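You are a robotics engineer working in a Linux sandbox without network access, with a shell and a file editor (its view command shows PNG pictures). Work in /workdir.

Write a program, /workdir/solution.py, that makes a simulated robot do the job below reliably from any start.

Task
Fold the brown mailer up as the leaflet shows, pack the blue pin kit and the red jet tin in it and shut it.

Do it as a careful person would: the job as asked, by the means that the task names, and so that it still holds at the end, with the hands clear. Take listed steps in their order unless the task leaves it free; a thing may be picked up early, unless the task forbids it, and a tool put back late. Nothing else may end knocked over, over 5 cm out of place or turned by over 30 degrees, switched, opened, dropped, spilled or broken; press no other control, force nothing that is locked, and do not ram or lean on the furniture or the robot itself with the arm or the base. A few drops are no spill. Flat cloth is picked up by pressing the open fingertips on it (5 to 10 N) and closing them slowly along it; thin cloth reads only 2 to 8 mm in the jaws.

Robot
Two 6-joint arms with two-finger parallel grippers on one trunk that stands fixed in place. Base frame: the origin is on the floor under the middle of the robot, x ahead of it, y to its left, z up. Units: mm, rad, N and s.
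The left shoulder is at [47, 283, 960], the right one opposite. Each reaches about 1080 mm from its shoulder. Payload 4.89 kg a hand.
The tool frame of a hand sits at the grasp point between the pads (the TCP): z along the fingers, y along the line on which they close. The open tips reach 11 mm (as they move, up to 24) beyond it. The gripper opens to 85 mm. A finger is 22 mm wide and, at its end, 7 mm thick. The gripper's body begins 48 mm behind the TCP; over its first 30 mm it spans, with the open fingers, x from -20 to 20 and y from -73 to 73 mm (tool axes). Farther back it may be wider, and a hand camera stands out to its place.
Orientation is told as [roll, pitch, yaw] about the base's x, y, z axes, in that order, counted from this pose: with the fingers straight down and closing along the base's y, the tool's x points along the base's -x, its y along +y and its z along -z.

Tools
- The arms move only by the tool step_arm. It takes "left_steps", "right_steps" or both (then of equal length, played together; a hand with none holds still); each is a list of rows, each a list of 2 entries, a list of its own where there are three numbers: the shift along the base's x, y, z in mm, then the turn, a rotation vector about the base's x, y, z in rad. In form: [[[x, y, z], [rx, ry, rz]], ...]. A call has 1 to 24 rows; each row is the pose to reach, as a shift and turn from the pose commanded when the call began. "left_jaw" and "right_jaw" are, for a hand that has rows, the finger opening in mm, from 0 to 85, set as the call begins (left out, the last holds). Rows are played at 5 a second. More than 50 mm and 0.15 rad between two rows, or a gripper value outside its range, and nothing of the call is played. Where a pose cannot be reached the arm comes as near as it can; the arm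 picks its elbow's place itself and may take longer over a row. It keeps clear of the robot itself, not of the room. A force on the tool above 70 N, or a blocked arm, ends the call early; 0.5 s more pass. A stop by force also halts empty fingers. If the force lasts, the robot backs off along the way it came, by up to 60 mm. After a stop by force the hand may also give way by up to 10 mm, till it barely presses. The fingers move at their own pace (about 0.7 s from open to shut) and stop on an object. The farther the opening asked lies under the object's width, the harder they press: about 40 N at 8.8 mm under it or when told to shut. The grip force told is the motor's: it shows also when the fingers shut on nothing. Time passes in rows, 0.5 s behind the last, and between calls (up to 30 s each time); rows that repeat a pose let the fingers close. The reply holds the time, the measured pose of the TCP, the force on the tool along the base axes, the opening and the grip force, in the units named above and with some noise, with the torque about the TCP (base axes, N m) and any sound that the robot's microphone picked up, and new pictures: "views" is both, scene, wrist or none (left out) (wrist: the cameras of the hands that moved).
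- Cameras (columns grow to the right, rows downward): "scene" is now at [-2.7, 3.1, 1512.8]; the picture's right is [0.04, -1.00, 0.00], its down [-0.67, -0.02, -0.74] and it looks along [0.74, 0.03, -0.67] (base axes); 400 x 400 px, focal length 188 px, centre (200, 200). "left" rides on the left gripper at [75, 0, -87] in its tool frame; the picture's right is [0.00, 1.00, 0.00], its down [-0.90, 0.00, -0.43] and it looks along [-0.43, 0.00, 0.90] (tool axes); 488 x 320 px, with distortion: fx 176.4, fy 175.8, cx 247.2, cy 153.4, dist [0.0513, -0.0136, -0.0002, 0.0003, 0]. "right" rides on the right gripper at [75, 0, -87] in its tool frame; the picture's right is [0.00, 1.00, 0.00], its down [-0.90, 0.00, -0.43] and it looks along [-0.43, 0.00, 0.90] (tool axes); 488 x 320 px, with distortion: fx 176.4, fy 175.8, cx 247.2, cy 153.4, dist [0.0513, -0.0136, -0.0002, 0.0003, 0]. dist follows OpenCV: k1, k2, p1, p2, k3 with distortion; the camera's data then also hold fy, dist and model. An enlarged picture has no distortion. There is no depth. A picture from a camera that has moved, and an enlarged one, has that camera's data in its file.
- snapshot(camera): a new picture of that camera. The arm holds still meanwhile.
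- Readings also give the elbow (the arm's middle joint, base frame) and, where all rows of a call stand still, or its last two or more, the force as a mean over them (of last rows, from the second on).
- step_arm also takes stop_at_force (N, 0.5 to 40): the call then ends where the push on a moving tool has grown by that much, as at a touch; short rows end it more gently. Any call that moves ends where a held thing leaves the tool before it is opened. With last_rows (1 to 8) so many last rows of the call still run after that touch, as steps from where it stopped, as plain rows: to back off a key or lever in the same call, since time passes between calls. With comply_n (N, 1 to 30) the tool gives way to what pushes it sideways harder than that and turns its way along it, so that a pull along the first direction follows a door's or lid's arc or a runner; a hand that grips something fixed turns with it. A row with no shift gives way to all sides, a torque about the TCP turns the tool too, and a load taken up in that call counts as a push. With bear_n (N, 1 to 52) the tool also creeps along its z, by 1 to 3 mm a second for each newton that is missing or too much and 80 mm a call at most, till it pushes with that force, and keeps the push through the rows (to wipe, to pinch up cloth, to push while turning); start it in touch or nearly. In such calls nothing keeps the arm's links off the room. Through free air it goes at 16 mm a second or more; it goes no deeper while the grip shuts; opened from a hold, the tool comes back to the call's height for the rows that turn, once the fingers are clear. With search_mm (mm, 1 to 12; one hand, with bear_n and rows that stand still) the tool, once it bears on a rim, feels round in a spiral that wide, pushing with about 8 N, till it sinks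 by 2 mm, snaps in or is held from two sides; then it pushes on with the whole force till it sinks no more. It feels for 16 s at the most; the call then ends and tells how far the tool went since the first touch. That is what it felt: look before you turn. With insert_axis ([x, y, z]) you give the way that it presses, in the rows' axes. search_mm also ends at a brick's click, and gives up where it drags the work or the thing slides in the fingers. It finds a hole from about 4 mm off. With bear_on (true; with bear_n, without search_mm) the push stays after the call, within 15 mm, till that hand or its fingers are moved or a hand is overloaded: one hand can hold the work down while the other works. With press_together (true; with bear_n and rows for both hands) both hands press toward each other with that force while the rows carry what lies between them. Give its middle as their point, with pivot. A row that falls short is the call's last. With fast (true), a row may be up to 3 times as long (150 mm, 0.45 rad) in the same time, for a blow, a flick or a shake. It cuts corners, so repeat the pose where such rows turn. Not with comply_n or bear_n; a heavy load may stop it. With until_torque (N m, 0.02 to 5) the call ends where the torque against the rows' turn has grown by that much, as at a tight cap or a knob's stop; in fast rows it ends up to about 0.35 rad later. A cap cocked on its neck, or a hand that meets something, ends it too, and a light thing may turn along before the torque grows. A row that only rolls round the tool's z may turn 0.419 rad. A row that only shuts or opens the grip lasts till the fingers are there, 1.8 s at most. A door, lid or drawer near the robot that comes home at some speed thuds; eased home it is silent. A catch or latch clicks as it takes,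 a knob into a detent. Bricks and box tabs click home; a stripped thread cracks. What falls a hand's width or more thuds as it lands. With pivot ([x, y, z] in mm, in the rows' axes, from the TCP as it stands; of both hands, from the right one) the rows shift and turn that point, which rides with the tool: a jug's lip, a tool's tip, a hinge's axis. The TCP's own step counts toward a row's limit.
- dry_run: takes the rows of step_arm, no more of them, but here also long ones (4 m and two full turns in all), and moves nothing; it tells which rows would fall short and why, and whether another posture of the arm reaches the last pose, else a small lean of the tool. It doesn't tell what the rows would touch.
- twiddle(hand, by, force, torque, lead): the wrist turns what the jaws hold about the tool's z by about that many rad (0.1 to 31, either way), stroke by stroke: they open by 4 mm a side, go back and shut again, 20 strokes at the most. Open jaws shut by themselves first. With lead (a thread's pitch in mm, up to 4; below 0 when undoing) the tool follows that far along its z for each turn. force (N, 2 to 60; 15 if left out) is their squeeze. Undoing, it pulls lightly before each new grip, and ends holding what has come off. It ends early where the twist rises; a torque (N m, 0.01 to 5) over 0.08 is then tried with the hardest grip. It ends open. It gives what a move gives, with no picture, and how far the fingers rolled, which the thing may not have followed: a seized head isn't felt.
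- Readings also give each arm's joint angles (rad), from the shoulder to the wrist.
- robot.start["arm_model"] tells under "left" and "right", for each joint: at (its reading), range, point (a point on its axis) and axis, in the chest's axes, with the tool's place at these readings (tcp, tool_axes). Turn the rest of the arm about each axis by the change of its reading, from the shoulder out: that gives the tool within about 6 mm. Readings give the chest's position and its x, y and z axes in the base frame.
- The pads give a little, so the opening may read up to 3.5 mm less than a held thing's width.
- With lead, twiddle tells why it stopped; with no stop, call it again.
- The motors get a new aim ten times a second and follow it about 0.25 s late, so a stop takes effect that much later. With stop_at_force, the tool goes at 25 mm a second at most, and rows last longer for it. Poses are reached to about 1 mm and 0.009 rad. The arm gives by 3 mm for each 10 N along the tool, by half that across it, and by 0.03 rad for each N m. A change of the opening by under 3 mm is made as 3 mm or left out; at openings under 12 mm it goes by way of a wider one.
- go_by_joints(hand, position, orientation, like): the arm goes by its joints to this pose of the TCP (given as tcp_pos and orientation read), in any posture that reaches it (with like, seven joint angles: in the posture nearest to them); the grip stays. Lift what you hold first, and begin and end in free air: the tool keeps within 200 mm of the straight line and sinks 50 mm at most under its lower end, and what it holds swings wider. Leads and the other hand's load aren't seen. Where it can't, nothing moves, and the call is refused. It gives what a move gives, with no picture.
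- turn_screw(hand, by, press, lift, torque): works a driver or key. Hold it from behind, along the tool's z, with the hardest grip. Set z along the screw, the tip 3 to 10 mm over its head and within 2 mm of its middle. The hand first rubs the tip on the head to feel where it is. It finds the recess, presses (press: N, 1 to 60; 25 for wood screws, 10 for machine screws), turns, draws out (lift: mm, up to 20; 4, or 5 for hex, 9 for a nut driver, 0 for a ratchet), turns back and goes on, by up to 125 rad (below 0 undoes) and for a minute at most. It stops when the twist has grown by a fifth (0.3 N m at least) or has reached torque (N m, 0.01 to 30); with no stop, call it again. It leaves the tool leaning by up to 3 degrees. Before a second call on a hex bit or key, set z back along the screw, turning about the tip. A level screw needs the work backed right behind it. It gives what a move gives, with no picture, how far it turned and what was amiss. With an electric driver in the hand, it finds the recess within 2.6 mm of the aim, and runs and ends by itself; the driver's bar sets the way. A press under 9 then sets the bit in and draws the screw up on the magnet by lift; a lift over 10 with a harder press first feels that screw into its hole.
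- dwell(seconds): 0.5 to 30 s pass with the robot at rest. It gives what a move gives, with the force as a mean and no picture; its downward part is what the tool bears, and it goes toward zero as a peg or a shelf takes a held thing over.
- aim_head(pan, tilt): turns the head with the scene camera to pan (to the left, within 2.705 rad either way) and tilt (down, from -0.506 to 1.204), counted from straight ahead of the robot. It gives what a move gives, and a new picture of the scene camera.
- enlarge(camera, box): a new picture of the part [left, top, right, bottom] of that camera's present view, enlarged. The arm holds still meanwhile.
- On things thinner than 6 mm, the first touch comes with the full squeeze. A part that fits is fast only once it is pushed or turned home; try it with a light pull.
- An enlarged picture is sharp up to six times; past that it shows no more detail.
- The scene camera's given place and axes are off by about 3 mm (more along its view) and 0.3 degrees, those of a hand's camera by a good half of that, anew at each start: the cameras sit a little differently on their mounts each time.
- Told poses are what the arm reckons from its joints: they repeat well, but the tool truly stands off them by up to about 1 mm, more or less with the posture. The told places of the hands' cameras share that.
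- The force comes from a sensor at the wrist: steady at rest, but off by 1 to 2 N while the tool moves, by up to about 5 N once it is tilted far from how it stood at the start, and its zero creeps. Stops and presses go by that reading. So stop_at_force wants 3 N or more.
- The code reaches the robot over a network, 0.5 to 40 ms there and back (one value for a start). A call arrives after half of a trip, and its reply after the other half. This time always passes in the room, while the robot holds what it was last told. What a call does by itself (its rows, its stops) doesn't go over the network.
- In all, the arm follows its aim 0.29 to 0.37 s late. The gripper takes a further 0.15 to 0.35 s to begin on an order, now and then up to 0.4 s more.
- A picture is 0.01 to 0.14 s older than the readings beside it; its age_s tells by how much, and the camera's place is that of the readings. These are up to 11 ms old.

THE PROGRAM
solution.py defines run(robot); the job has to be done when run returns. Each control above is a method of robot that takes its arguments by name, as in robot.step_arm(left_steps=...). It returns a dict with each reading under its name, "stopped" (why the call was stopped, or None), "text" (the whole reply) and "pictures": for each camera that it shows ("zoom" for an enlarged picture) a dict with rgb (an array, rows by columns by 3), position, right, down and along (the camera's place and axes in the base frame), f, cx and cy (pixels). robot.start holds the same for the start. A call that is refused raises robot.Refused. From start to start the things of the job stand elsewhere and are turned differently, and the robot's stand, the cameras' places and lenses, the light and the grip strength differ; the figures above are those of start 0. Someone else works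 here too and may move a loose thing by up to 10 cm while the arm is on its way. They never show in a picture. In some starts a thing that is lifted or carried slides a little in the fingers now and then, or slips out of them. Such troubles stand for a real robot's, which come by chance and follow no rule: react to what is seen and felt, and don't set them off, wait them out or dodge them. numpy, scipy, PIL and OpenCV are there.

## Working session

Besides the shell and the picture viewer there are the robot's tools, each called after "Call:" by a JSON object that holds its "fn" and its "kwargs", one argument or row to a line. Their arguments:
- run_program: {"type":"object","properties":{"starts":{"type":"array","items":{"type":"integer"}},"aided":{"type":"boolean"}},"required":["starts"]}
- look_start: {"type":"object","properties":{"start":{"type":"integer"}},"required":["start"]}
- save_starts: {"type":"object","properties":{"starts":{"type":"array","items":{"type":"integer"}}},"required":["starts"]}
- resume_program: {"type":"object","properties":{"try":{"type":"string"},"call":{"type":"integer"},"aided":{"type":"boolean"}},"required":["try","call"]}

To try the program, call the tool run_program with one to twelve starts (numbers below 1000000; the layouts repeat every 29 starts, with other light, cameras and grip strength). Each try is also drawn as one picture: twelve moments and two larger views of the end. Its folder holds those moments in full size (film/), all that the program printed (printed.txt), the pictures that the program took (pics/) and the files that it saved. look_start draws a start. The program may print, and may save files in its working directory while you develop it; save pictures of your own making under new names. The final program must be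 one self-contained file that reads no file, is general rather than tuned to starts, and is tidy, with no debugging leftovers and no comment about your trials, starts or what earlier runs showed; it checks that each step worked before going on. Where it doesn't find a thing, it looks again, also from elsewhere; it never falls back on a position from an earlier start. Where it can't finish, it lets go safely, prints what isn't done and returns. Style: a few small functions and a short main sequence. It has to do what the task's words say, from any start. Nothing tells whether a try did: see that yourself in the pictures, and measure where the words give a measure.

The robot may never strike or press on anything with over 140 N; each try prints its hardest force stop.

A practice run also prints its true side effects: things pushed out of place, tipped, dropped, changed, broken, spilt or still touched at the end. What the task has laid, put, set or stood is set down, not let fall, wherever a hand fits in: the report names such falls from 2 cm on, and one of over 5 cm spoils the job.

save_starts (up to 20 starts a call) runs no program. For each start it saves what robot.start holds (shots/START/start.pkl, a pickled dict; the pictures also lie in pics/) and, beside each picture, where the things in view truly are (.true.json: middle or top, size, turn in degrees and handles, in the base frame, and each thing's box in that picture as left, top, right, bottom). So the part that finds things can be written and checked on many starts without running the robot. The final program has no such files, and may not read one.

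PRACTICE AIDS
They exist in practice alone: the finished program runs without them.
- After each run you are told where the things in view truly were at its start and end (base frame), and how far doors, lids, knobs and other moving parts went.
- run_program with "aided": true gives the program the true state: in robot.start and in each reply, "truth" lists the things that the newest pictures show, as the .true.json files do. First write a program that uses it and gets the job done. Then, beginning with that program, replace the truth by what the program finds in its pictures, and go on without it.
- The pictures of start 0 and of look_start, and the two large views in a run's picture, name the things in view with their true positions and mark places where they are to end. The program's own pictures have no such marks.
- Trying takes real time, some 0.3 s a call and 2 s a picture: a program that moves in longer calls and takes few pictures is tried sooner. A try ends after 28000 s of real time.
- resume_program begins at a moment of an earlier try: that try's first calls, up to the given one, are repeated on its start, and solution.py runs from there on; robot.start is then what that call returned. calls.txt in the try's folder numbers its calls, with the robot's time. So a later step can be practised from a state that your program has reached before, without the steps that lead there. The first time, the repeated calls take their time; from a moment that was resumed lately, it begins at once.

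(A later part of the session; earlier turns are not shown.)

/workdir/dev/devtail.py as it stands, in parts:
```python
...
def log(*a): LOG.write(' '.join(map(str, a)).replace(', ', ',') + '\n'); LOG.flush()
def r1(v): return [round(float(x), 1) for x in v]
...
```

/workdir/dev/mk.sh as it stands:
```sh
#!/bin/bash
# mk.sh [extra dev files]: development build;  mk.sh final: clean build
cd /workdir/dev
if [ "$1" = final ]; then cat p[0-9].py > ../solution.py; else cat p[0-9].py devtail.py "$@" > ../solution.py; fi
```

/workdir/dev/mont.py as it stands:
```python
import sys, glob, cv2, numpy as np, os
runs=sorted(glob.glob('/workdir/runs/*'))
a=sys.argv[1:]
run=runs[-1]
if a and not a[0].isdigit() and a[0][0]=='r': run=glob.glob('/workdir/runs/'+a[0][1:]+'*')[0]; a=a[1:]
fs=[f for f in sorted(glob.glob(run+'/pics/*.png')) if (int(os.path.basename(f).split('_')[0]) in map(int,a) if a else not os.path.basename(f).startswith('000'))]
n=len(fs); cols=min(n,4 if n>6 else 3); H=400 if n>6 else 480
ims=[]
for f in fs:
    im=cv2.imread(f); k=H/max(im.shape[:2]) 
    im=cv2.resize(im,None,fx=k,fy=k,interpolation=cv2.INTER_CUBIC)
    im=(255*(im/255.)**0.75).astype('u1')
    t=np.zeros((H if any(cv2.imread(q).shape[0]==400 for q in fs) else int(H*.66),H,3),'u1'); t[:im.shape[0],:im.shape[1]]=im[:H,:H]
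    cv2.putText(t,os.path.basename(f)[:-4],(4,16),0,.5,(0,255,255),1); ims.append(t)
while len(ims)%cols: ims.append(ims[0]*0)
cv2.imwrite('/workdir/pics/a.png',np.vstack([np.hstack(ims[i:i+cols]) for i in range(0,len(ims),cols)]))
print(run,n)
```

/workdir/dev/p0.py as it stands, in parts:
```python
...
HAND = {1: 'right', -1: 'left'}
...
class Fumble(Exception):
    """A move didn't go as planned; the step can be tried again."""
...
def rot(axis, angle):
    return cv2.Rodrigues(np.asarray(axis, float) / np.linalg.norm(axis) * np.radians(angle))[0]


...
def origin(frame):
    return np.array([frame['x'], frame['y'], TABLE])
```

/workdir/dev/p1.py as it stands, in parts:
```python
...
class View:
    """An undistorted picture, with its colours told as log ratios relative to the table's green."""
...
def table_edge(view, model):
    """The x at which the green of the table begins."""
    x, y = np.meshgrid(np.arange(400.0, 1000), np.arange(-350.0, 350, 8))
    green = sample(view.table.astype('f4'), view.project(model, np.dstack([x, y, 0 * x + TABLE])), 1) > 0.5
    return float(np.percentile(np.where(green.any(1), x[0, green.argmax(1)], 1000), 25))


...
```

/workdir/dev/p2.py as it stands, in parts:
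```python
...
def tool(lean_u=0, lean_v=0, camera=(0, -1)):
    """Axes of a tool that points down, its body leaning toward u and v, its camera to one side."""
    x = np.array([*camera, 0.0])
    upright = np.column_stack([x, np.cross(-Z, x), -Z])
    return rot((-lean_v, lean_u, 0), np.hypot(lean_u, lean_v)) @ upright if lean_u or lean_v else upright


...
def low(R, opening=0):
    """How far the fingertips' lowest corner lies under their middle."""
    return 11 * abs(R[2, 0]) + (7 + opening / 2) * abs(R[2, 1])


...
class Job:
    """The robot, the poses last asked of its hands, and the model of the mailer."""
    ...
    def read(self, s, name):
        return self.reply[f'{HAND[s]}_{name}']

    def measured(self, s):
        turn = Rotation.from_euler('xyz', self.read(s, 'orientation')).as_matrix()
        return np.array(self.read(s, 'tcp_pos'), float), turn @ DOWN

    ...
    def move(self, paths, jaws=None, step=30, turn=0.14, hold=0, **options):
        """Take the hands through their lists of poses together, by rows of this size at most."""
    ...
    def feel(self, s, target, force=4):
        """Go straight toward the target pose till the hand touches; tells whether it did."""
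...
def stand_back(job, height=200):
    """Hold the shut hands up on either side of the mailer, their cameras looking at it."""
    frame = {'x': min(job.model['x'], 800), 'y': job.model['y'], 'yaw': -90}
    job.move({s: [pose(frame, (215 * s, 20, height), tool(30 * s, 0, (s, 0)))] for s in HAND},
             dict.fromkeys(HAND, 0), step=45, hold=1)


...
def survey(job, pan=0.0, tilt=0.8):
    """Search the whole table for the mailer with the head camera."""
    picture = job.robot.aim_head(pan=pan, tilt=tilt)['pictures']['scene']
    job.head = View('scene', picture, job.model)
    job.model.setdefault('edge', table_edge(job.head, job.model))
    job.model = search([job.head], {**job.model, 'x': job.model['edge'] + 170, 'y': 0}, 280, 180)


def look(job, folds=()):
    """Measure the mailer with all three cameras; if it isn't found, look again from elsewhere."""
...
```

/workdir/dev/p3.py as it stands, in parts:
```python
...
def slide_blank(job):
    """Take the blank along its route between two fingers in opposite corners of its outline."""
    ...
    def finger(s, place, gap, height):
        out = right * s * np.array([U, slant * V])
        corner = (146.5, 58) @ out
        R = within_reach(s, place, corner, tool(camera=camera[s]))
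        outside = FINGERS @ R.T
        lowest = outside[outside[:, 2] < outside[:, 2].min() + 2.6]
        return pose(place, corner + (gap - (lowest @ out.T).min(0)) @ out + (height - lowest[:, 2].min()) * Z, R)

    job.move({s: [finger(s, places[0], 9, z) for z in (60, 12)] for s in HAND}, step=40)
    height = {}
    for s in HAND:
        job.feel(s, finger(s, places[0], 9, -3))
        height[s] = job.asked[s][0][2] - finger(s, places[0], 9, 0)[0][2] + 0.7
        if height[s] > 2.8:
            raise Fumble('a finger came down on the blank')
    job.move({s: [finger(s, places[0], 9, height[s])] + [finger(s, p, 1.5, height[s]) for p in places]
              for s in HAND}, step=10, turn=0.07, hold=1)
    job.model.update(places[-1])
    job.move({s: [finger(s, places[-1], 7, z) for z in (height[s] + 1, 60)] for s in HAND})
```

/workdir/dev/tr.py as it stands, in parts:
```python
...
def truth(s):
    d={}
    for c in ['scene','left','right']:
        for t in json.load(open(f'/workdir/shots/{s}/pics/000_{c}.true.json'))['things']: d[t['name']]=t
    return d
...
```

View /workdir/pics/a.png

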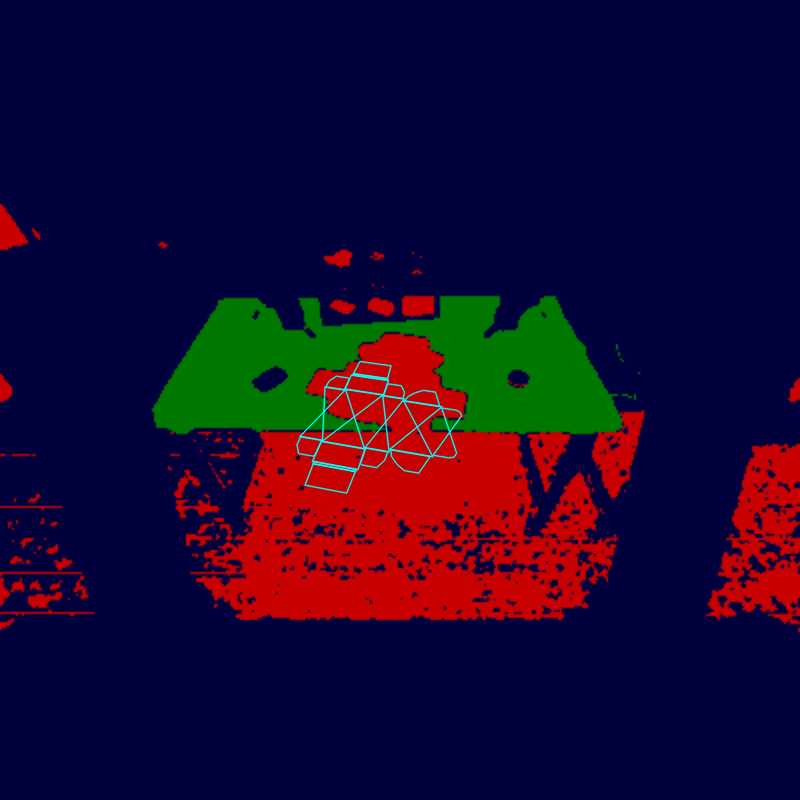

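```bash
cd /workdir/dev && head -c 900 e1.py; echo ...; head -c 1200 e2.py; echo ...; grep -l -i "drag" *.py; ls ../runs | head -8; for r in ../runs/002* ../runs/003* ../runs/004*; do echo $r; head -c 1200 $r/printed.txt 2>/dev/null; head -c 1500 $r/log.txt 2>/dev/null; done
```

```text
def run(robot):
    g = Rig(robot); g.frame_truth()
    Rv = aim((0,0,-1),(0,-1,0))
    Rc = aim((0,-0.43,-0.9),(0,-1,0))
    # camera straight above the blank
    def camat(p): 
        R = g.M @ Rc
        return g.o + g.M @ np.array(p,float) - R @ np.array([75,0,-87.]), R
    g.move(left=[(np.array([600,450,1030.]),DOWN)], right=[camat((0,120,330))], step=45)
    g.zoom('right')
    for box in ([94,20,254,125],[240,20,400,125],[94,100,254,205],[240,100,400,205]):
        robot.enlarge(camera='right', box=box)
    g.move(right=[camat((0,270,330))], step=45)
    robot.enlarge(camera='right', box=[147,50,347,181])
    # gripper shape
    g.move(right=[(np.array([620,-250,1000.]),DOWN)], step=45)
    Rl = aim((0,-0.9,0.0),(0,0,1))
    g.move(left=[(np.array([620,100,1030.]),Rl)], step=45)
    for yaw in (90,):
      for w in (85,45,0):
        g.move(right=[(np.array([620,-250,1000.]),rot...
def run(robot):
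    g = Rig(robot); g.frame_truth(); W = g.W
    RD = tool(cam=(0, -1))
    g.move(left=[W((0, 30, 120), RD, 85), W((0, 30, 12), RD, 85)], jaws={'left': 85}, step=40, hold=2)
    g.move(left=[g.by('left', (0, 0, -25))], step=2, stop_at_force=4, tag='pin')
    g.move(left=[g.by('left', (0, 0, -3))], hold=1)
    g.move(left=[(g.cmd['left'][0] + (-75, 0, 0), rot('z', -5) @ g.cmd['left'][1])], step=10, hold=2, tag='drag')
    g.move(left=[g.by('left', (0, 0, 60))], hold=1)
    g.zoom(); g.frame_truth()
    RL = rot('y', -30) @ tool(cam=(-1, 0))
    RR = tool((15, -40))
    U = 50
    g.move(left=[W((-10, 40, 60), RL, 0), W((-10, 40, 20), RL, 0)], right=[W((U, -140, 120), RR), W((U, -140, 8), RR)], jaws={'left': 0, 'right': 0}, step=40, hold=2)
    g.move(left=[g.by('left', (0, 0, -25))], step=2, stop_at_force=4, tag='pin')
    g.move(left=[g.by('left', (0, 0, -8))], hold=2)
    g.move(right=[W((U, -140, -20), RR), W((U, -110, -20), RR)], step=10, hold=1)
    def at(a, r=45):
        a = np.radians(a); d = np.array([0, -np.cos(a), np.sin(a)]); n = np.array([0, np.sin(a), np.cos(a)])
        s = 11 * abs(RR[:, 0] @ n) + 7 * abs(RR[:, 1] @ n)
        return W(np.array([U, ...
e2.py
e4.py
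002_start1
003_start0
005_start2
006_start2
007_start2
008_start2
009_start2
010_start2
../runs/002_start1
../runs/003_start0
leaf zoom {'position': array([  -2.7,    3. , 1512.8]), 'right': array([ 0.0363, -0.9993,  0.    ]), 'down': array([-0.6742, -0.0245, -0.7382]), 'along': array([ 0.7377,  0.0268, -0.6746]), 'f': 1041.5, 'cx': 222.2, 'cy': 483.3, 'age_s': 0.097, 'rgb': (400, 400, 3)}
blank zoom {'position': array([  -2.7,    3. , 1512.8]), 'right': array([ 0.0364, -0.9993,  0.    ]), 'down': array([-0.6742, -0.0245, -0.7382]), 'along': array([ 0.7377,  0.0269, -0.6746]), 'f': 749.9, 'cx': 200.0, 'cy': 200.0, 'age_s': 0.074, 'rgb': (400, 400, 3)}
leaf2 zoom {'position': array([  -2.7,    3. , 1512.8]), 'right': array([ 0.0364, -0.9993,  0.    ]), 'down': array([-0.6742, -0.0246, -0.7382]), 'along': array([ 0.7377,  0.0269, -0.6746]), 'f': 2142.5, 'cx': 400.0, 'cy': 857.1, 'age_s': 0.084, 'rgb': (400, 400, 3)}
[{'name': 'brown mailer', 'centre': [769.0, 41.0, 741.0], 'size': [196.0, 113.0, 3.0], 'yaw': -103.0, 'tilt': 0, 'foot_top_z': [740.0, 743.0]}, {'name': 'blue pin kit', 'centre': [820.0, 391.0, 749.0], 'size': [85.0, 50.0, 18.0], 'yaw': 141.0, 'tilt': 0, 'foot_top_z': [740.0, 758.0]}, {'name': 'brown mailer inside', 'top': [773.0, 40.0, 743.0], 'size': [152.0, 86.0], 'yaw': -103.0}, {'name': 're../runs/004*
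```

```bash
cd /workdir && for r in runs/006* runs/007* runs/008*; do echo $r; grep -n -i -B2 -A4 "drag" $r/printed.txt $r/log.txt 2>/dev/null | cut -c1-260 | head -14; done; head -12 dev/e4.py
```

```text
runs/006_start2
runs/007_start2
runs/008_start2
def run(robot):
    g = Rig(robot); g.frame_truth(); W = g.W
    RD = tool(cam=(0, -1))
    for w, F, d, a in ((85, 15, (-40, 0), 0), (85, 15, (0, 0), -30), (85, 30, (0, 0), 30), (85, 30, (0, 40), 0), (0, 15, (0, -40), 0), (85, 3, (0, 0), -30)):
        g.move(left=[W((0, 40, 60), RD, w), W((0, 40, 8), RD, w)], jaws={'left': w}, step=40, hold=2)
        g.move(left=[g.by('left', (0, 0, -25))], step=2, stop_at_force=4, tag='pin')
        g.move(left=[g.by('left', (0, 0, -0.3 * F))], hold=1)
        g.move(left=[(g.cmd['left'][0] + (*d, 0), rot('z', a) @ g.cmd['left'][1])], step=8, turn=0.08, hold=1, tag='drag %s %s' % (d, a))
        g.move(left=[g.by('left', (0, 0, 60))], hold=1)
        g.zoom('left'); g.frame_truth()
```

```bash
cd /workdir && ls runs; for r in runs/00[5-9]* runs/01[0-1]*; do if grep -q "drag" $r/solution.py; then echo $r; ls $r | tr '\n' ' '; cat $r/printed.txt $r/log.txt 2>/dev/null | cut -c1-220 | head -40; fi; done 2>&1 | head -90
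```

```text
002_start1
003_start0
005_start2
006_start2
007_start2
008_start2
009_start2
010_start2
011_start2
012_start12
013_start2
014_start2
015_start2
016_start2
017_start2
018_start2
019_start2
020_start2
021_start2
022_start2
023_start2
024_start2
025_start2
026_start2
027_start2
028_start2
029_start0
029_start13
029_start14
029_start19
029_start27
029_start9
030_start0
runs/010_start2
calls.txt film film.png log.txt pics printed.txt solution.py 1  t4 l[-0.1, 30.0, 12.1] w85.2 F[0.1, 0.1, -0.1] r[230.1, -226.4, 330.9] w85.2 F[0.0, 0.2, 0.2] 
2 pin t6 l[0.0, 30.0, 2.5] w85.2 F[-0.3, 0.1, 0.6] r[230.2, -226.5, 330.9] w85.2 F[0.0, 0.2, 0.2]  stopped in row 8 (left hand): 
3  t7 l[-0.2, 30.1, 2.4] w85.5 F[1.1, -1.1, 5.3] r[230.2, -226.6, 331.0] w85.2 F[0.0, 0.1, -0.1] 
4 drag t9 l[-6.8, -43.8, 2.1] w85.5 F[-0.1, 2.4, 6.1] r[230.2, -226.6, 330.9] w85.2 F[0.0, 0.0, -0.1] 
5  t11 l[-6.9, -45.1, 59.1] w85.2 F[-0.1, -0.2, -0.5] r[230.2, -226.4, 330.9] w85.2 F[-0.0, -0.1, 0.0] 
6 PIC  bw=-0 fw=0 lbe=0 lfe=0 liw=0 low=0 lwt=0 l=0 rbe=0 rfe=0 row=0 rwt=-0 ([-4.4, -49.8, 1.0], -86.0, 0)
7  t15 l[-10.6, 40.1, 19.4] w0.0 F[0.5, -0.8, 1.7] r[50.0, -140.4, 7.8] w0.0 F[-0.7, -1.1, -0.5]  
8 pin t17 l[-10.5, 40.1, 8.0] w0.0 F[0.4, 0.3, 2.2] r[50.1, -140.4, 7.8] w0.0 F[-0.9, -0.8, -0.4]  stopped in row 9 (left hand): 
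9  t18 l[-10.4, 40.1, 7.6] w0.0 F[-1.0, -3.7, 17.7] r[50.1, -140.7, 8.0] w0.0 F[-0.9, -1.2, -0.7] 
10  t20 l[-10.4, 40.2, 7.6] w0.0 F[-0.8, -2.5, 16.7] r[49.5, -119.9, -20.0] w0.0 F[-0.4, -24.4, 1.8] 
11  t22 l[-10.3, 40.2, 7.6] w0.0 F[-0.7, -2.5, 16.7] r[49.8, -119.8, -19.5] w0.0 F[0.1, -43.9, -18.6] 
12 PIC  bw=0 fw=0 lbe=0 lfe=0 llw=0 low=0 lwt=0 l=0 rbe=0 rfe=0 row=0 rwt=-0 ([0.0, 0.0, 1.0], -86.0, 0)
13  t24 l[-10.3, 40.2, 7.6] w0.0 F[-0.5, -2.7, 17.0] r[49.2, -119.9, -14.4] w0.0 F[-2.7, -39.7, -23.9] 
14 PIC  bw=0 fw=2 lbe=0 lfe=0 llw=0 low=0 lwt=0 l=-0 rbe=0 rfe=0 row=0 rwt=-0 ([0.0, 0.0, 1.0], -86.0, 0)
15  t26 l[-10.4, 40.3, 7.7] w0.0 F[-0.7, -3.0, 17.5] r[49.0, -119.9, -7.8] w0.0 F[-2.3, -40.3, -19.3] 
16 PIC  bw=0 fw=6 lbe=0 lfe=0 llw=0 low=0 lwt=0 l=-0 rbe=0 rfe=0 row=0 rwt=-0 ([0.0, 0.0, 2.0], -86.0, 0)
17  t28 l[-10.9, 43.8, 10.4] w0.0 F[0.1, 4.4, 20.0] r[50.5, -101.4, 20.0] w0.0 F[1.0, -7.3, -2.9] 
18 PIC  bw=8 fw=14 lbe=0 lfe=0 llw=0 low=1 lwt=0 l=0 rbe=0 rfe=0 row=1 rwt=-0 ([2.4, 5.8, 10.0], -84.0, 8)
19  t30 l[-10.9, 43.8, 10.2] w0.0 F[0.1, 4.1, 19.7] r[49.9, -91.7, 33.1] w0.0 F[-1.9, -4.1, -1.6] 
20 PIC  bw=8 fw=32 lbe=0 lfe=0 llw=0 low=1 lwt=0 l=0 rbe=0 rfe=0 row=1 rwt=-0 ([2.4, 5.8, 9.0], -84.0, 8)
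21  t32 l[-10.7, 43.2, 8.1] w0.0 F[1.1, 4.1, 15.3] r[49.6, -102.8, 8.2] w0.0 F[0.7, -2.8, 21.6] 
22 PIC free bw=1 fw=24 lbe=0 lfe=0 llw=0 low=1 lwt=0 l=0 rbe=0 rfe=0 row=1 rwt=-0 ([2.3, 4.8, 2.0], -84.0, 1)
23  t35 l[-10.6, 43.4, 9.0] w0.0 F[0.7, 3.1, 18.1] r[49.2, -69.3, 45.8] w0.0 F[-2.5, -5.5, -2.4] 
24 PIC  bw=5 fw=70 lbe=0 lfe=0 llw=0 low=1 lwt=0 l=0 rbe=0 rfe=0 row=1 rwt=-0 ([2.3, 4.8, 6.0], -84.0, 5)
25  t38 l[-10.9, 42.8, 7.8] w0.0 F[0.6, 3.6, 14.5] r[49.7, -102.9, 8.1] w0.0 F[0.2, -2.1, 22.5] 
26 PIC free bw=0 fw=34 lbe=0 lfe=0 llw=0 low=1 lwt=0 l=-0 rbe=0 rfe=0 row=1 rwt=-0 ([2.3, 4.8, 1.0], -84.0, 0)
27  t41 l[-10.8, 42.8, 7.8] w0.0 F[0.5, 2.6, 15.4] r[49.7, -40.6, 44.3] w0.0 F[-1.1, -4.6, -1.3] 
28 PIC  bw=0 fw=110 lbe=0 lfe=0 llw=0 low=1 lwt=0 l=-0 rbe=0 rfe=0 row=1 rwt=-0 ([2.3, 4.8, 2.0], -84.0, 0)
29  t45 l[-10.8, 42.7, 7.8] w0.0 F[0.6, 3.4, 14.9] r[49.6, -104.6, 6.9] w0.0 F[-2.4, -3.6, 20.1] 
30 PIC free bw=0 fw=56 lbe=0 lfe=0 llw=0 low=1 lwt=0 l=-0 rbe=0 rfe=0 row=1 rwt=-0 ([2.3, 4.8, 1.0], -84.0, 0)
31  t49 l[-10.8, 42.6, 7.8] w0.0 F[0.7, 2.5, 15.2] r[49.6, -21.2, 30.4] w0.0 F[-0.7, -4.6, 4.6] 
32 PIC  bw=0 fw=137 lbe=0 lfe=-5 low=0 lwt=0 l=-0 rbe=0 rfe=-5 riw=-0 row=0 rwt=-0 ([2.3, 4.8, 1.0], -84.0, 0)
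33  t53 l[-10.8, 42.5, 7.8] w0.0 F[0.8, 3.1, 14.9] r[49.5, -104.1, 7.0] w0.0 F[0.6, -4.6, 20.9] 
34 PIC free bw=0 fw=71 lbe=0 lfe=-1 llw=0 low=0 lwt=0 l=-0 rbe=0 rfe=-1 row=0 rwt=-0 ([2.3, 4.8, 1.0], -84.0, 0)
35 PIC  bw=0 fw=71 lbe=0 lfe=-1 llw=0 low=0 lwt=-0 l=-0 rbe=0 rfe=-1 row=0 rwt=-0 ([2.3, 3.9, 1.0], -83.0, 0)
36  t75 l[-10.6, 42.1, 7.7] w0.0 F[-0.3, 1.0, 15.4] r[49.9, -150.8, 119.9] w0.0 F[-0.8, -0.8, -0.7] 
37  t79 l[-10.6, 42.1, 7.7] w0.0 F[0.2, 0.6, 15.7] r[250.1, -0.3, 7.9] w0.0 F[0.1, 0.5, 0.4] 
38 table t81 l[-10.7, 42.0, 8.1] w0.0 F[0.9, -1.1, 2.1] r[250.1, -0.8, 0.4] w0.0 F[0.5, 0.8, 1.2]  stopped in row 6 (right hand): 
39  t82 l[-10.9, 42.1, 8.1] w0.0 F[-0.3, -1.5, 2.4] r[241.2, -0.5, 0.5] w0.0 F[2.7, 0.7, 1.1] 
40 push t84 l[-10.8, 42.0, 8.1] w0.0 F[0.0, -1.4, 2.4] r[237.6, -0.4, 0.5] w0.0 F[1.9, 0.4, 0.4] 
```

```bash
cd /workdir && grep -E "drag|PIC" runs/012_start12/log.txt | cut -c1-200 | sed 's/r\[.*F\[[^]]*\]//; s/bw=.*(\[/([/' | head -30; tail -15 runs/012_start12/solution.py | cut -c1-250
```

```text
4 drag (-40,0) 0 t8 l[-6.6,2.1,2.5] w86 F[-0.0,2.6,7.0] rF[0.2,-0.3,0.3] 
6 PIC   ([-3.2,-29.9,1.0],-80.0,0)
10 drag (0,0) -30 t15 l[0.5,40.6,2.8] w86 F[0.7,-0.1,6.9] rF[-0.7,-0.6,0.3] 
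12 PIC   ([-1.2,-0.8,1.0],-81.0,0)
16 drag (0,0) 30 t24 l[0.3,41.3,0.1] w88 F[-0.9,-0.3,11.9] rF[0.2,-0.5,0.6] 
18 PIC   ([0.0,0.0,2.0],-81.0,0)
22 drag (0,40) 0 t31 l[-36.7,46.3,1.7] w87 F[5.0,-2.4,13.9] rF[-0.6,-0.5,0.3] 
24 PIC   ([-22.4,5.6,1.0],-81.0,0)
28 drag (0,-40) 0 t38 l[38.2,34.7,2.8] w0 F[-5.0,1.0,10.2] rF[0.1,-0.2,0.1] 
30 PIC   ([22.0,-1.5,1.0],-81.0,0)
34 drag (0,0) -30 t46 l[0.7,39.8,3.0] w85 F[-0.0,-0.1,2.7] rF[-0.0,-0.3,0.1] 
36 PIC   ([-1.1,-0.8,1.0],-81.0,0)
    R = aim((0, 0, -1), (cam[0], cam[1], 0))
    return R if a == 0 else rot((-lean[1], lean[0], 0), a) @ R
def low(R, w=0):
    """how far the lowest corner of the fingertips lies under their middle"""
    return 11 * abs(R[2, 0]) + (7 + w / 2) * abs(R[2, 1])
def run(robot):
    g = Rig(robot); g.frame_truth(); W = g.W
    RD = tool(cam=(0, -1))
    for w, F, d, a in ((85, 15, (-40, 0), 0), (85, 15, (0, 0), -30), (85, 30, (0, 0), 30), (85, 30, (0, 40), 0), (0, 15, (0, -40), 0), (85, 3, (0, 0), -30)):
        g.move(left=[W((0, 40, 60), RD, w), W((0, 40, 8), RD, w)], jaws={'left': w}, step=40, hold=2)
        g.move(left=[g.by('left', (0, 0, -25))], step=2, stop_at_force=4, tag='pin')
        g.move(left=[g.by('left', (0, 0, -0.3 * F))], hold=1)
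        g.move(left=[(g.cmd['left'][0] + (*d, 0), rot('z', a) @ g.cmd['left'][1])], step=8, turn=0.08, hold=1, tag='drag %s %s' % (d, a))
        g.move(left=[g.by('left', (0, 0, 60))], hold=1)
        g.zoom('left'); g.frame_truth()
```

```bash
cd /workdir/dev && python3 - <<'E'
s=open('p2.py').read()
s=s.replace("""    job.head = View('scene', picture, job.model)
    job.model.setdefault('edge', table_edge(job.head, job.model))
""","""    job.model.setdefault('edge', table_edge(View('scene', picture, job.model), job.model))
    job.head = View('scene', picture, job.model)
""")
open('p2.py','w').write(s)
E
cat > d2.py <<'E'
def dev_run(robot):
    job = Job(robot); stand_back(job); survey(job); look(job)
    job.model['edge'] = np.mean([table_edge(view, job.model) for view in job.views[1:]])
    real_play = job.play
    def play(rows, jaws, **o):
        n = len(rows[1]) if 1 in rows else 0
        if o or len(rows) < 2 or rows[1][-1][0][2] > 770 or rows[1][0][0][2] > 770: return real_play(rows, jaws, **o)
        for i in range(n):
            real_play({s: p[i:i + 1] for s, p in rows.items()}, jaws, **({'views': 'wrist'} if i % 4 == 0 else {}))
            t = robot.truth['brown mailer']; fr = dict(x=t['centre'][0], y=t['centre'][1], yaw=t['yaw'])
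            log('   ', t['centre'], t['yaw'], *[r1(rot(Z, -fr['yaw']) @ (job.measured(s)[0] - origin(fr))) for s in HAND], *[r1(job.read(s, 'wrist_force')) for s in HAND], [robot.truth.get(k, {}).get('now') for k in ('left front ear', 'right back ear', 'front wall')])
    job.play = play
    slide_blank(job)
E
./mk.sh d2.py
```

```text
(no output)
```

Call:
{"fn": "run_program", "kwargs": {
  "starts": [0],
  "aided": true
}}

```text
start 0: the program ran to its end; ended at 32 s after 28 calls; force stops 0; side effects: none; picture: runs/031_start0/film.png
truly, at the start (base frame, mm): brown mailer middle [769.0, 41.0, 741.0], turned -103.0 degrees; blue pin kit middle [820.0, 391.0, 749.0], turned 141.0 degrees; brown mailer inside top [773.0, 40.0, 743.0], turned -103.0 degrees; red jet tin middle [825.0, -355.0, 749.0], turned -41.0 degrees; brown mailer right inner wall middle [723.0, -153.0, 741.0], turned to 0.0 degrees (shut 90.0, open 0.0); brown mailer right front ear middle [657.0, -56.0, 741.0], turned to -0.0 degrees (shut 90.0, open 0.0); brown mailer left front ear middle [712.0, 178.0, 741.0], turned to -0.0 degrees (shut 90.0, open 0.0); brown mailer right wall top middle [731.0, -119.0, 741.0], turned to 0.0 degrees (shut 90.0, open 0.0); brown mailer right outer wall middle [739.0, -86.0, 741.0], turned to -0.0 degrees (shut 90.0, open 0.0); brown mailer front wall middle [684.0, 61.0, 741.0], turned to 0.0 degrees (shut 90.0, open 0.0); brown mailer left wall top middle [807.0, 201.0, 741.0], turned to 0.0 degrees (shut 90.0, open 0.0); brown mailer left outer wall middle [799.0, 168.0, 741.0], turned to -0.0 degrees (shut 90.0, open 0.0); brown mailer left inner wall middle [815.0, 235.0, 741.0], turned to 0.0 degrees (shut 90.0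, open 0.0); brown mailer right back ear middle [826.0, -96.0, 741.0], turned to 0.0 degrees (shut 90.0, open 0.0); brown mailer left back ear middle [881.0, 138.0, 741.0], turned to 0.0 degrees (shut 90.0, open 0.0); brown mailer back wall middle [855.0, 21.0, 741.0], turned to -0.0 degrees (shut 90.0, open 0.0)
truly, at the end (base frame, mm): brown mailer middle [734.0, 9.0, 742.0], turned -97.0 degrees; blue pin kit middle [820.0, 391.0, 749.0], turned 141.0 degrees; brown mailer inside top [738.0, 8.0, 743.0], turned -97.0 degrees; red jet tin middle [825.0, -355.0, 749.0], turned -41.0 degrees; brown mailer left front ear middle [662.0, 138.0, 742.0], turned to 0.1 degrees (shut 90.0, open 0.0); brown mailer right back ear middle [806.0, -120.0, 742.0], turned to -0.0 degrees (shut 90.0, open 0.0); brown mailer right wall top middle [715.0, -155.0, 742.0], turned to 0.0 degrees (shut 90.0, open 0.0); brown mailer right outer wall middle [719.0, -120.0, 742.0], turned to -0.0 degrees (shut 90.0, open 0.0); brown mailer right lid wing middle [895.0, -121.0, 742.0], turned to 0.0 degrees (shut 90.0, open 0.0); brown mailer left outer wall middle [749.0, 138.0, 742.0], turned to 0.0 degrees (shut 90.0, open 0.0); brown mailer left wall top middle [753.0, 173.0, 742.0], turned to 0.0 degrees (shut 90.0, open 0.0); brown mailer right inner wall middle [711.0, -189.0, 742.0], turned to 0.0 degrees (shut 90.0, open 0.0); brown mailer left inner wall middle [757.0, 207.0, 742.0], turned to 0.0 degrees (shut 90.0, open 0.0); brown mailer front wall middle [647.0, 19.0, 741.0], turned to -0.1 degrees (shut 90.0, open 0.0); brown mailer back wall middle [822.0, -1.0, 742.0], turned to -0.0 degrees (shut 90.0, open 0.0); brown mailer lid middle [907.0, -11.0, 742.0], turned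 to 0.0 degrees (shut 90.0, open 0.0)
truly, parts that move: brown mailer right inner wall turns from 90 (shut) to 0 (open) degrees: 0 at the start, 0 to 0 on the way, 0 at the end; brown mailer right front ear turns from 90 (shut) to 0 (open) degrees: -0 at the start, -0 to -0 on the way, 0 at the end; brown mailer left front ear turns from 90 (shut) to 0 (open) degrees: -0 at the start, -0.1 to 0.1 on the way, 0.1 at the end; brown mailer right wall top turns from 90 (shut) to 0 (open) degrees: 0 at the start, 0 to 0 on the way, 0 at the end; brown mailer right outer wall turns from 90 (shut) to 0 (open) degrees: -0 at the start, -0 to -0 on the way, -0 at the end; brown mailer front wall turns from 90 (shut) to 0 (open) degrees: 0 at the start, -0.1 to 0 on the way, -0.1 at the end; brown mailer left wall top turns from 90 (shut) to 0 (open) degrees: 0 at the start, 0 to 0 on the way, 0 at the end; brown mailer left outer wall turns from 90 (shut) to 0 (open) degrees: -0 at the start, -0 to -0 on the way, 0 at the end
```

```bash
cd /workdir && grep -E "^  |LOOK" runs/031_start0/log.txt | cut -c1-200; ls runs/031_start0/pics | grep png | tr '\n' ' '
```

```text
6 LOOK [144.4,42.4,-13.2] m399 cpu0 err [-0.6,1.4,-0.2]
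    [769.0,41.0,741.0] -103.0 [161.4,76.2,24.6] [-164.3,-78.6,24.6] [0.3,-0.4,0.1] [0.0,-0.1,0.6] [-0.0,0.0,0.0]
    [769.0,41.0,741.0] -103.0 [157.8,72.5,24.8] [-160.8,-74.6,24.6] [0.5,0.1,-0.4] [-0.1,0.2,0.0] [-0.0,0.0,0.0]
    [769.0,41.0,741.0] -103.0 [154.0,68.7,24.3] [-156.7,-70.7,23.9] [0.6,-0.4,-0.7] [0.0,0.1,0.0] [-0.0,0.0,0.0]
    [763.0,42.0,742.0] -105.0 [153.6,70.8,24.0] [-152.4,-79.2,25.1] [0.7,-0.7,0.0] [0.6,0.3,1.6] [0.0,0.1,-0.0]
    [755.0,42.0,742.0] -105.0 [154.3,69.1,24.8] [-152.1,-80.8,26.4] [0.6,-0.4,1.7] [1.4,0.2,3.1] [-0.0,-0.0,-0.0]
   MOVED brown mailer [755.0,42.0,742.0] [747.0,43.0,742.0] -105.0 0
    [747.0,43.0,742.0] -105.0 [155.2,68.0,24.5] [-150.6,-82.3,26.4] [0.1,-0.9,-0.4] [2.1,-0.2,4.1] [-0.0,0.0,-0.0]
    [747.0,37.0,742.0] -105.0 [158.1,68.4,24.7] [-149.0,-82.6,26.7] [-0.2,0.7,-0.3] [-0.1,2.8,5.7] [-0.1,0.0,-0.0]
    [747.0,30.0,742.0] -105.0 [158.7,68.5,24.7] [-147.3,-82.2,26.6] [0.3,-0.2,-0.1] [-0.1,2.8,5.2] [-0.0,0.0,-0.0]
    [748.0,23.0,742.0] -105.0 [160.9,68.1,24.4] [-146.2,-82.7,26.5] [-0.2,0.2,-0.3] [-0.1,2.0,4.6] [-0.0,0.0,-0.0]
    [748.0,16.0,741.0] -105.0 [162.1,68.0,24.8] [-144.0,-81.9,26.7] [-0.1,-0.4,-0.2] [0.5,2.2,4.6] [-0.0,0.0,0.0]
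    [748.0,10.0,742.0] -105.0 [164.8,69.4,24.3] [-141.5,-81.1,26.6] [0.2,0.1,-0.2] [0.2,2.5,4.6] [-0.0,0.0,0.0]
    [746.0,9.0,742.0] -104.0 [161.8,72.3,24.1] [-140.4,-83.7,26.6] [0.4,-0.5,0.5] [2.2,0.3,5.2] [-0.0,0.0,0.0]
    [743.0,8.0,742.0] -103.0 [158.8,76.6,24.4] [-140.5,-85.5,26.5] [-0.3,-0.2,-0.4] [2.7,0.5,5.1] [-0.0,0.0,-0.0]
    [740.0,8.0,742.0] -101.0 [158.1,78.0,24.5] [-140.4,-85.3,26.7] [-0.2,-0.8,-0.3] [2.4,0.6,4.7] [-0.0,0.0,0.0]
    [737.0,7.0,742.0] -100.0 [155.1,82.5,24.1] [-139.6,-87.1,26.7] [-0.2,-0.7,-0.1] [2.6,0.8,5.6] [-0.0,0.0,-0.0]
    [736.0,8.0,742.0] -99.0 [154.1,85.5,25.1] [-137.4,-91.1,26.5] [-0.1,-0.8,0.7] [2.4,0.2,5.5] [-0.0,-0.0,-0.0]
    [735.0,8.0,742.0] -97.0 [153.8,84.8,25.4] [-137.0,-91.8,26.7] [-0.9,-1.3,2.4] [2.9,0.8,5.4] [-0.0,-0.1,-0.0]
    [735.0,8.0,742.0] -97.0 [153.8,84.8,25.4] [-137.0,-91.9,26.7] [-0.9,-1.3,2.4] [2.8,0.7,5.6] [-0.0,-0.1,-0.0]
000_left.png 000_right.png 000_scene.png 002_scene.png 004_zoom.png 005_right.png 006_left.png 011_left.png 011_right.png 016_left.png 016_right.png 021_left.png 021_right.png 025_left.png 025_right.png 030_left.png 030_right.png 
```

```bash
cd /workdir && ls runs/005_start2/pics | grep png | tr '\n' ' '; tail -12 dev/e1.py | cut -c1-220; cd dev; python3 mont.py r005 8 9 10 11 12 13
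```

```text
000_left.png 000_right.png 000_scene.png 002_right.png 003_zoom.png 004_zoom.png 005_zoom.png 006_zoom.png 008_zoom.png 014_zoom.png 016_zoom.png 019_zoom.png 021_zoom.png     g.move(right=[camat((0,270,330))], step=45)
    robot.enlarge(camera='right', box=[147,50,347,181])
    # gripper shape
    g.move(right=[(np.array([620,-250,1000.]),DOWN)], step=45)
    Rl = aim((0,-0.9,0.0),(0,0,1))
    g.move(left=[(np.array([620,100,1030.]),Rl)], step=45)
    for yaw in (90,):
      for w in (85,45,0):
        g.move(right=[(np.array([620,-250,1000.]),rot('z',yaw)@DOWN)], jaws={'right':w}, hold=5)
        robot.enlarge(camera='left', box=[147,50,347,181])
    g.move(right=[(np.array([620,-250,1000.]),DOWN)], hold=2)
    robot.enlarge(camera='left', box=[147,50,347,181])
/workdir/runs/005_start2 1
```

View /workdir/pics/a.png

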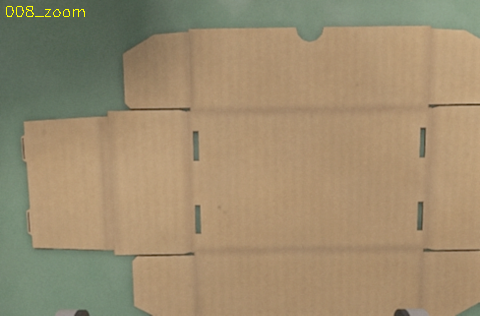

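```bash
cd /workdir && python3 - <<'E'
import cv2, numpy as np
ims=[cv2.resize(cv2.imread(f'runs/005_start2/pics/{n:03d}_zoom.png')[60:300,120:360],None,fx=2.5,fy=2.5,interpolation=cv2.INTER_CUBIC) for n in (16,19)]
im=np.hstack(ims); cv2.imwrite('pics/a.png',(255*(im/255.)**0.6).astype('u1'))
E
```

```text
(no output)
```

View /workdir/pics/a.png

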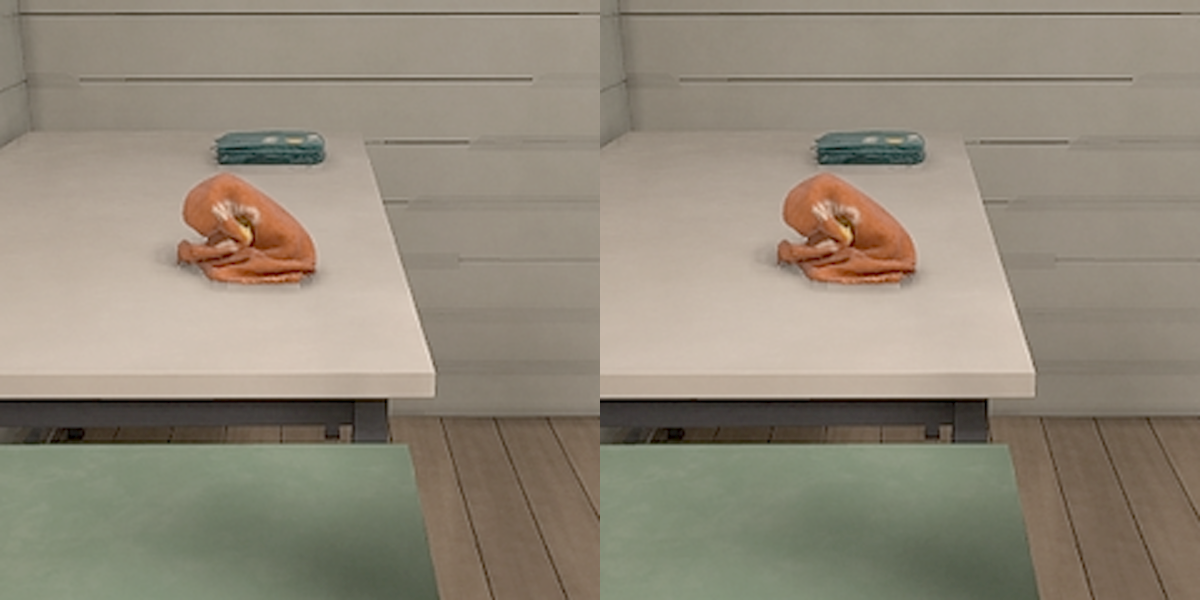

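```bash
cd /workdir && ls runs/006_start2/pics runs/007_start2/pics runs/008_start2/pics runs/009_start2/pics| grep png | tr '\n' ' '; python3 - <<'E'
import cv2, numpy as np
ims=[cv2.resize(cv2.imread(f'runs/031_start0/pics/{n}.png')[130:230,197:297],None,fx=4,fy=4,interpolation=cv2.INTER_CUBIC) for n in ('011_left','016_left','011_right','016_right')]
im=np.hstack(ims); cv2.imwrite('pics/b.png',(255*(im/255.)**0.6).astype('u1'))
E
cd dev; python3 mont.py r006
```

```text
000_left.png 000_right.png 000_scene.png 008_zoom.png 020_zoom.png 022_zoom.png 025_zoom.png 027_zoom.png 030_zoom.png 000_left.png 000_right.png 000_scene.png 008_zoom.png 017_zoom.png 020_zoom.png 022_zoom.png 024_zoom.png 027_zoom.png 030_zoom.png 000_left.png 000_right.png 000_scene.png 007_zoom.png 012_zoom.png 015_zoom.png 017_zoom.png 021_zoom.png 023_zoom.png 027_zoom.png 029_zoom.png 033_zoom.png 000_left.png 000_right.png 000_scene.png 009_zoom.png 011_zoom.png 013_zoom.png 015_zoom.png 018_zoom.png 020_zoom.png 022_zoom.png 024_zoom.png 027_zoom.png 029_zoom.png /workdir/runs/006_start2 6
```

View /workdir/pics/b.png

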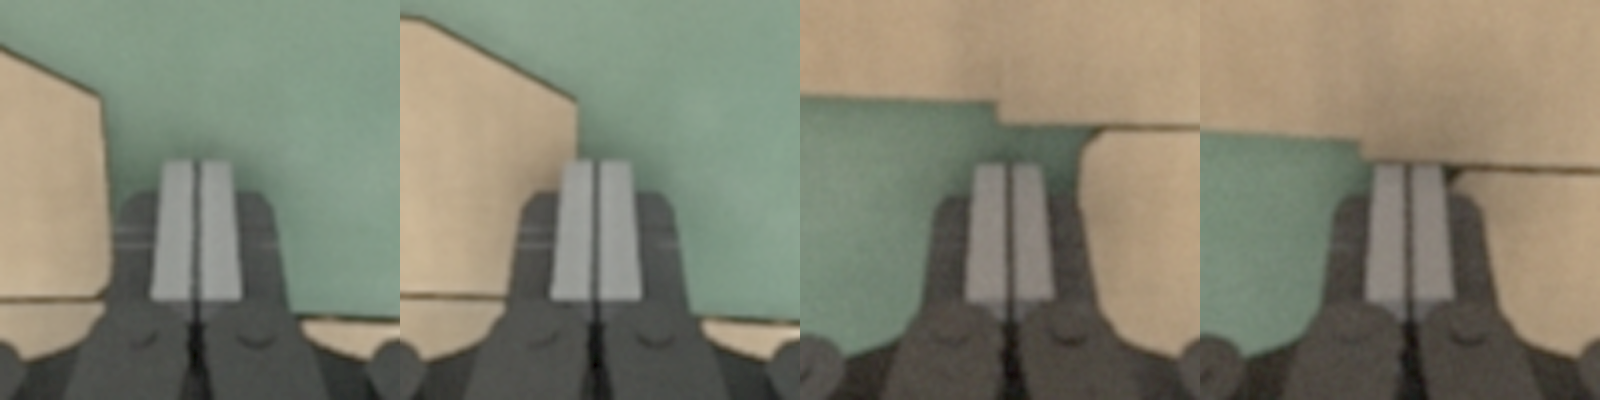

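```bash
cd /workdir/dev && cat > d3.py <<'E'
def dev_run(robot):
    job = Job(robot); stand_back(job)
    def frame():
        t = robot.truth['brown mailer']; return dict(x=t['centre'][0], y=t['centre'][1], yaw=t['yaw'])
    tests = [('ear back', 1, (146.5, -80), -U, 'back', .7), ('ear narrow', -1, (-146.5, -80), U, 'narrow', .7), ('inner back', 1, (195, -52.5), V, 'back', .7),
             ('inner narrow', -1, (-195, -52.5), V, 'narrow', .7), ('end back', 1, (228, 0), -U, 'back', .7), ('bear narrow', -1, (-146.5, 80), U, 'narrow', .7),
             ('ear back pressed', 1, (146.5, -80), -U, 'back', -.7), ('ear pad', -1, (-146.5, -80), U, 'pad', .7), ('bear back', 1, (146.5, 80), -U, 'back', .7), ('outer back', -1, (-160, 58), -V, 'back', .7)]
    for name, s, p, d, face, up in tests:
        fr = frame(); job.model.update(fr); p = np.array([*p, 0.]); w = 60 if face == 'pad' else 0
        across = abs(d[0]) > .5
        R = tool(camera=((s, 0) if across else (0, -1)) if face == 'narrow' else ((0, -1) if across else (s, 0)))
        half = {'narrow': 11, 'back': 7.3, 'pad': -30}[face]
        if face == 'pad': R = rot(np.cross(d, Z), 5) @ R
        def at(g, z): return job.at(p - d * (half + g) + (z + (low(R, w) if w else 0)) * Z, R, w)
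        job.move({s: [at(7, 60), at(7, 12)]}, {s: w}, step=40, hold=1)
        job.feel(s, at(7, -3)); h = job.asked[s][0][2] - at(7, 0)[0][2]
        job.move({s: [at(7, h + up), at(-16, h + up)]}, step=8, hold=1)
        f2 = frame(); q = origin(f2) + rot(Z, f2['yaw']) @ p - origin(fr)
        log('TEST', name, 'touch %.1f' % h, 'rise %.1f' % (job.measured(s)[0][2] - at(7, h)[0][2]), 'moved %.1f' % ((rot(Z, -fr['yaw']) @ q - p) @ d), r1(rot(Z, -fr['yaw']) @ job.read(s, 'wrist_force')))
        job.move({s: [at(-12, 10), at(-12, 70)]})
E
./mk.sh d3.py
```

```text
(no output)
```

Call:
{"fn": "run_program", "kwargs": {
  "starts": [2],
  "aided": true
}}

```text
start 2: the program ran to its end; ended at 88 s after 41 calls; force stops 0; side effects: none; picture: runs/032_start2/film.png
truly, at the start (base frame, mm): brown mailer middle [708.0, 0.0, 741.0], turned -85.0 degrees; blue pin kit middle [789.0, 340.0, 749.0], turned -41.0 degrees; brown mailer inside top [712.0, 0.0, 743.0], turned -85.0 degrees; red jet tin middle [772.0, -315.0, 749.0], turned 118.0 degrees; brown mailer left inner wall middle [692.0, 199.0, 741.0], turned to 0.0 degrees (shut 90.0, open 0.0); brown mailer left wall top middle [695.0, 164.0, 741.0], turned to 0.0 degrees (shut 90.0, open 0.0); brown mailer left outer wall middle [698.0, 130.0, 741.0], turned to -0.0 degrees (shut 90.0, open 0.0); brown mailer left front ear middle [612.0, 113.0, 741.0], turned to -0.0 degrees (shut 90.0, open 0.0); brown mailer left back ear middle [785.0, 127.0, 741.0], turned to 0.0 degrees (shut 90.0, open 0.0); brown mailer left lid wing middle [874.0, 124.0, 741.0], turned to 0.0 degrees (shut 90.0, open 0.0); brown mailer right front ear middle [632.0, -127.0, 741.0], turned to -0.0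 degrees (shut 90.0, open 0.0); brown mailer right inner wall middle [725.0, -198.0, 741.0], turned to 0.0 degrees (shut 90.0, open 0.0); brown mailer right wall top middle [722.0, -164.0, 741.0], turned to 0.0 degrees (shut 90.0, open 0.0); brown mailer right outer wall middle [719.0, -129.0, 741.0], turned to -0.0 degrees (shut 90.0, open 0.0); brown mailer front wall middle [621.0, -7.0, 741.0], turned to 0.0 degrees (shut 90.0, open 0.0); brown mailer back wall middle [796.0, 7.0, 741.0], turned to -0.0 degrees (shut 90.0, open 0.0)
truly, at the end (base frame, mm): brown mailer middle [720.0, -1.0, 742.0], turned -82.0 degrees; blue pin kit middle [789.0, 340.0, 749.0], turned -41.0 degrees; brown mailer inside top [724.0, 0.0, 743.0], turned -82.0 degrees; red jet tin middle [772.0, -315.0, 749.0], turned 118.0 degrees; brown mailer right back ear middle [822.0, -107.0, 742.0], turned to 0.0 degrees (shut 90.0, open 0.0); brown mailer left back ear middle [790.0, 130.0, 742.0], turned to 0.0 degrees (shut 90.0, open 0.0); brown mailer left wall top middle [698.0, 163.0, 742.0], turned to 0.0 degrees (shut 90.0, open 0.0); brown mailer left outer wall middle [702.0, 128.0, 741.0], turned to -0.0 degrees (shut 90.0, open 0.0); brown mailer right wall top middle [743.0, -164.0, 742.0], turned to -0.0 degrees (shut 90.0, open 0.0); brown mailer left inner wall middle [693.0, 197.0, 742.0], turned to 0.0 degrees (shut 90.0, open 0.0); brown mailer right outer wall middle [738.0, -129.0, 742.0], turned to 0.0 degrees (shut 90.0, open 0.0); brown mailer right inner wall middle [748.0, -198.0, 742.0], turned to 0.0 degrees (shut 90.0, open 0.0); brown mailer right lid wing middle [908.0, -86.0, 742.0], turned to 0.0 degrees (shut 90.0, open 0.0); brown mailer left lid wing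 middle [878.0, 133.0, 742.0], turned to 0.0 degrees (shut 90.0, open 0.0); brown mailer back wall middle [808.0, 12.0, 741.0], turned to -0.0 degrees (shut 90.0, open 0.0); brown mailer left front ear middle [618.0, 106.0, 742.0], turned to 0.0 degrees (shut 90.0, open 0.0)
truly, parts that move: brown mailer left inner wall turns from 90 (shut) to 0 (open) degrees: 0 at the start, 0 to 0 on the way, 0 at the end; brown mailer left wall top turns from 90 (shut) to 0 (open) degrees: 0 at the start, 0 to 0 on the way, 0 at the end; brown mailer left outer wall turns from 90 (shut) to 0 (open) degrees: -0 at the start, -0 to 0.3 on the way, -0 at the end; brown mailer left front ear turns from 90 (shut) to 0 (open) degrees: -0 at the start, -0 to -0 on the way, 0 at the end; brown mailer left back ear turns from 90 (shut) to 0 (open) degrees: 0 at the start, 0 to 0 on the way, 0 at the end; brown mailer left lid wing turns from 90 (shut) to 0 (open) degrees: 0 at the start, 0 to 0 on the way, 0 at the end; brown mailer right front ear turns from 90 (shut) to 0 (open) degrees: -0 at the start, -0 to -0 on the way, 0 at the end; brown mailer right inner wall turns from 90 (shut) to 0 (open) degrees: 0 at the start, 0 to 0.2 on the way, 0 at the end
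```

```bash
cd /workdir && grep -E "TEST|END" runs/032_start2/log.txt | cut -c1-200
```

```text
TEST ear back touch 0.2 rise 2.9 moved 11.1 [2.5,0.8,5.1]
TEST ear narrow touch -0.4 rise 0.6 moved 16.1 [-0.9,-0.1,0.2]
TEST inner back touch 0.2 rise 2.4 moved 12.9 [0.4,-2.4,5.0]
TEST inner narrow touch -0.6 rise 0.7 moved 14.9 [-0.2,-1.3,-0.4]
TEST end back touch 0.3 rise 2.8 moved 8.2 [2.8,-0.3,4.6]
TEST bear narrow touch -0.3 rise 0.2 moved 17.3 [-0.9,0.1,-0.1]
TEST ear back pressed touch 0.3 rise 0.0 moved 17.4 [2.6,0.2,3.2]
TEST ear pad touch -0.9 rise 2.1 moved 13.0 [-3.3,-1.7,4.7]
TEST bear back touch 0.3 rise 2.9 moved 10.5 [2.5,0.1,4.0]
TEST outer back touch -0.5 rise -0.1 moved 16.8 [-0.8,0.7,-1.1]
END real 141 s None
```

```bash
cd /workdir/dev && python3 - <<'E'
s=open('p3.py').read()
old=s[s.index("    job.move({s: [finger(s, places[0], 9, z) for z in (60, 12)]"):]
new='''    job.move({s: [finger(s, places[0], 9, z) for z in (60, 12)] for s in HAND}, step=40)
    table = {}
    for s in HAND:
        job.feel(s, finger(s, places[0], 9, -3))
        table[s] = job.asked[s][0][2] - finger(s, places[0], 9, 0)[0][2]
        if table[s] > 2:
            raise Fumble('a finger came down on the blank')
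    # The fingertips bear lightly on the table, or the card would slip under them.
    job.move({s: [finger(s, places[0], 9, table[s] - 1.8)] + [finger(s, p, 1.5, table[s] - 1.8) for p in places]
              for s in HAND}, step=10, turn=0.07, hold=1)
    job.model.update(places[-1])
    job.move({s: [finger(s, places[-1], gap, z) for gap, z in ((4, 3), (7, 60))] for s in HAND})
'''
s=s.replace(old,new)
open('p3.py','w').write(s)
E
./mk.sh; python3 mock2.py 9 2>&1 | tail -3
```

```text
9 calls 45 time 50 124 
```

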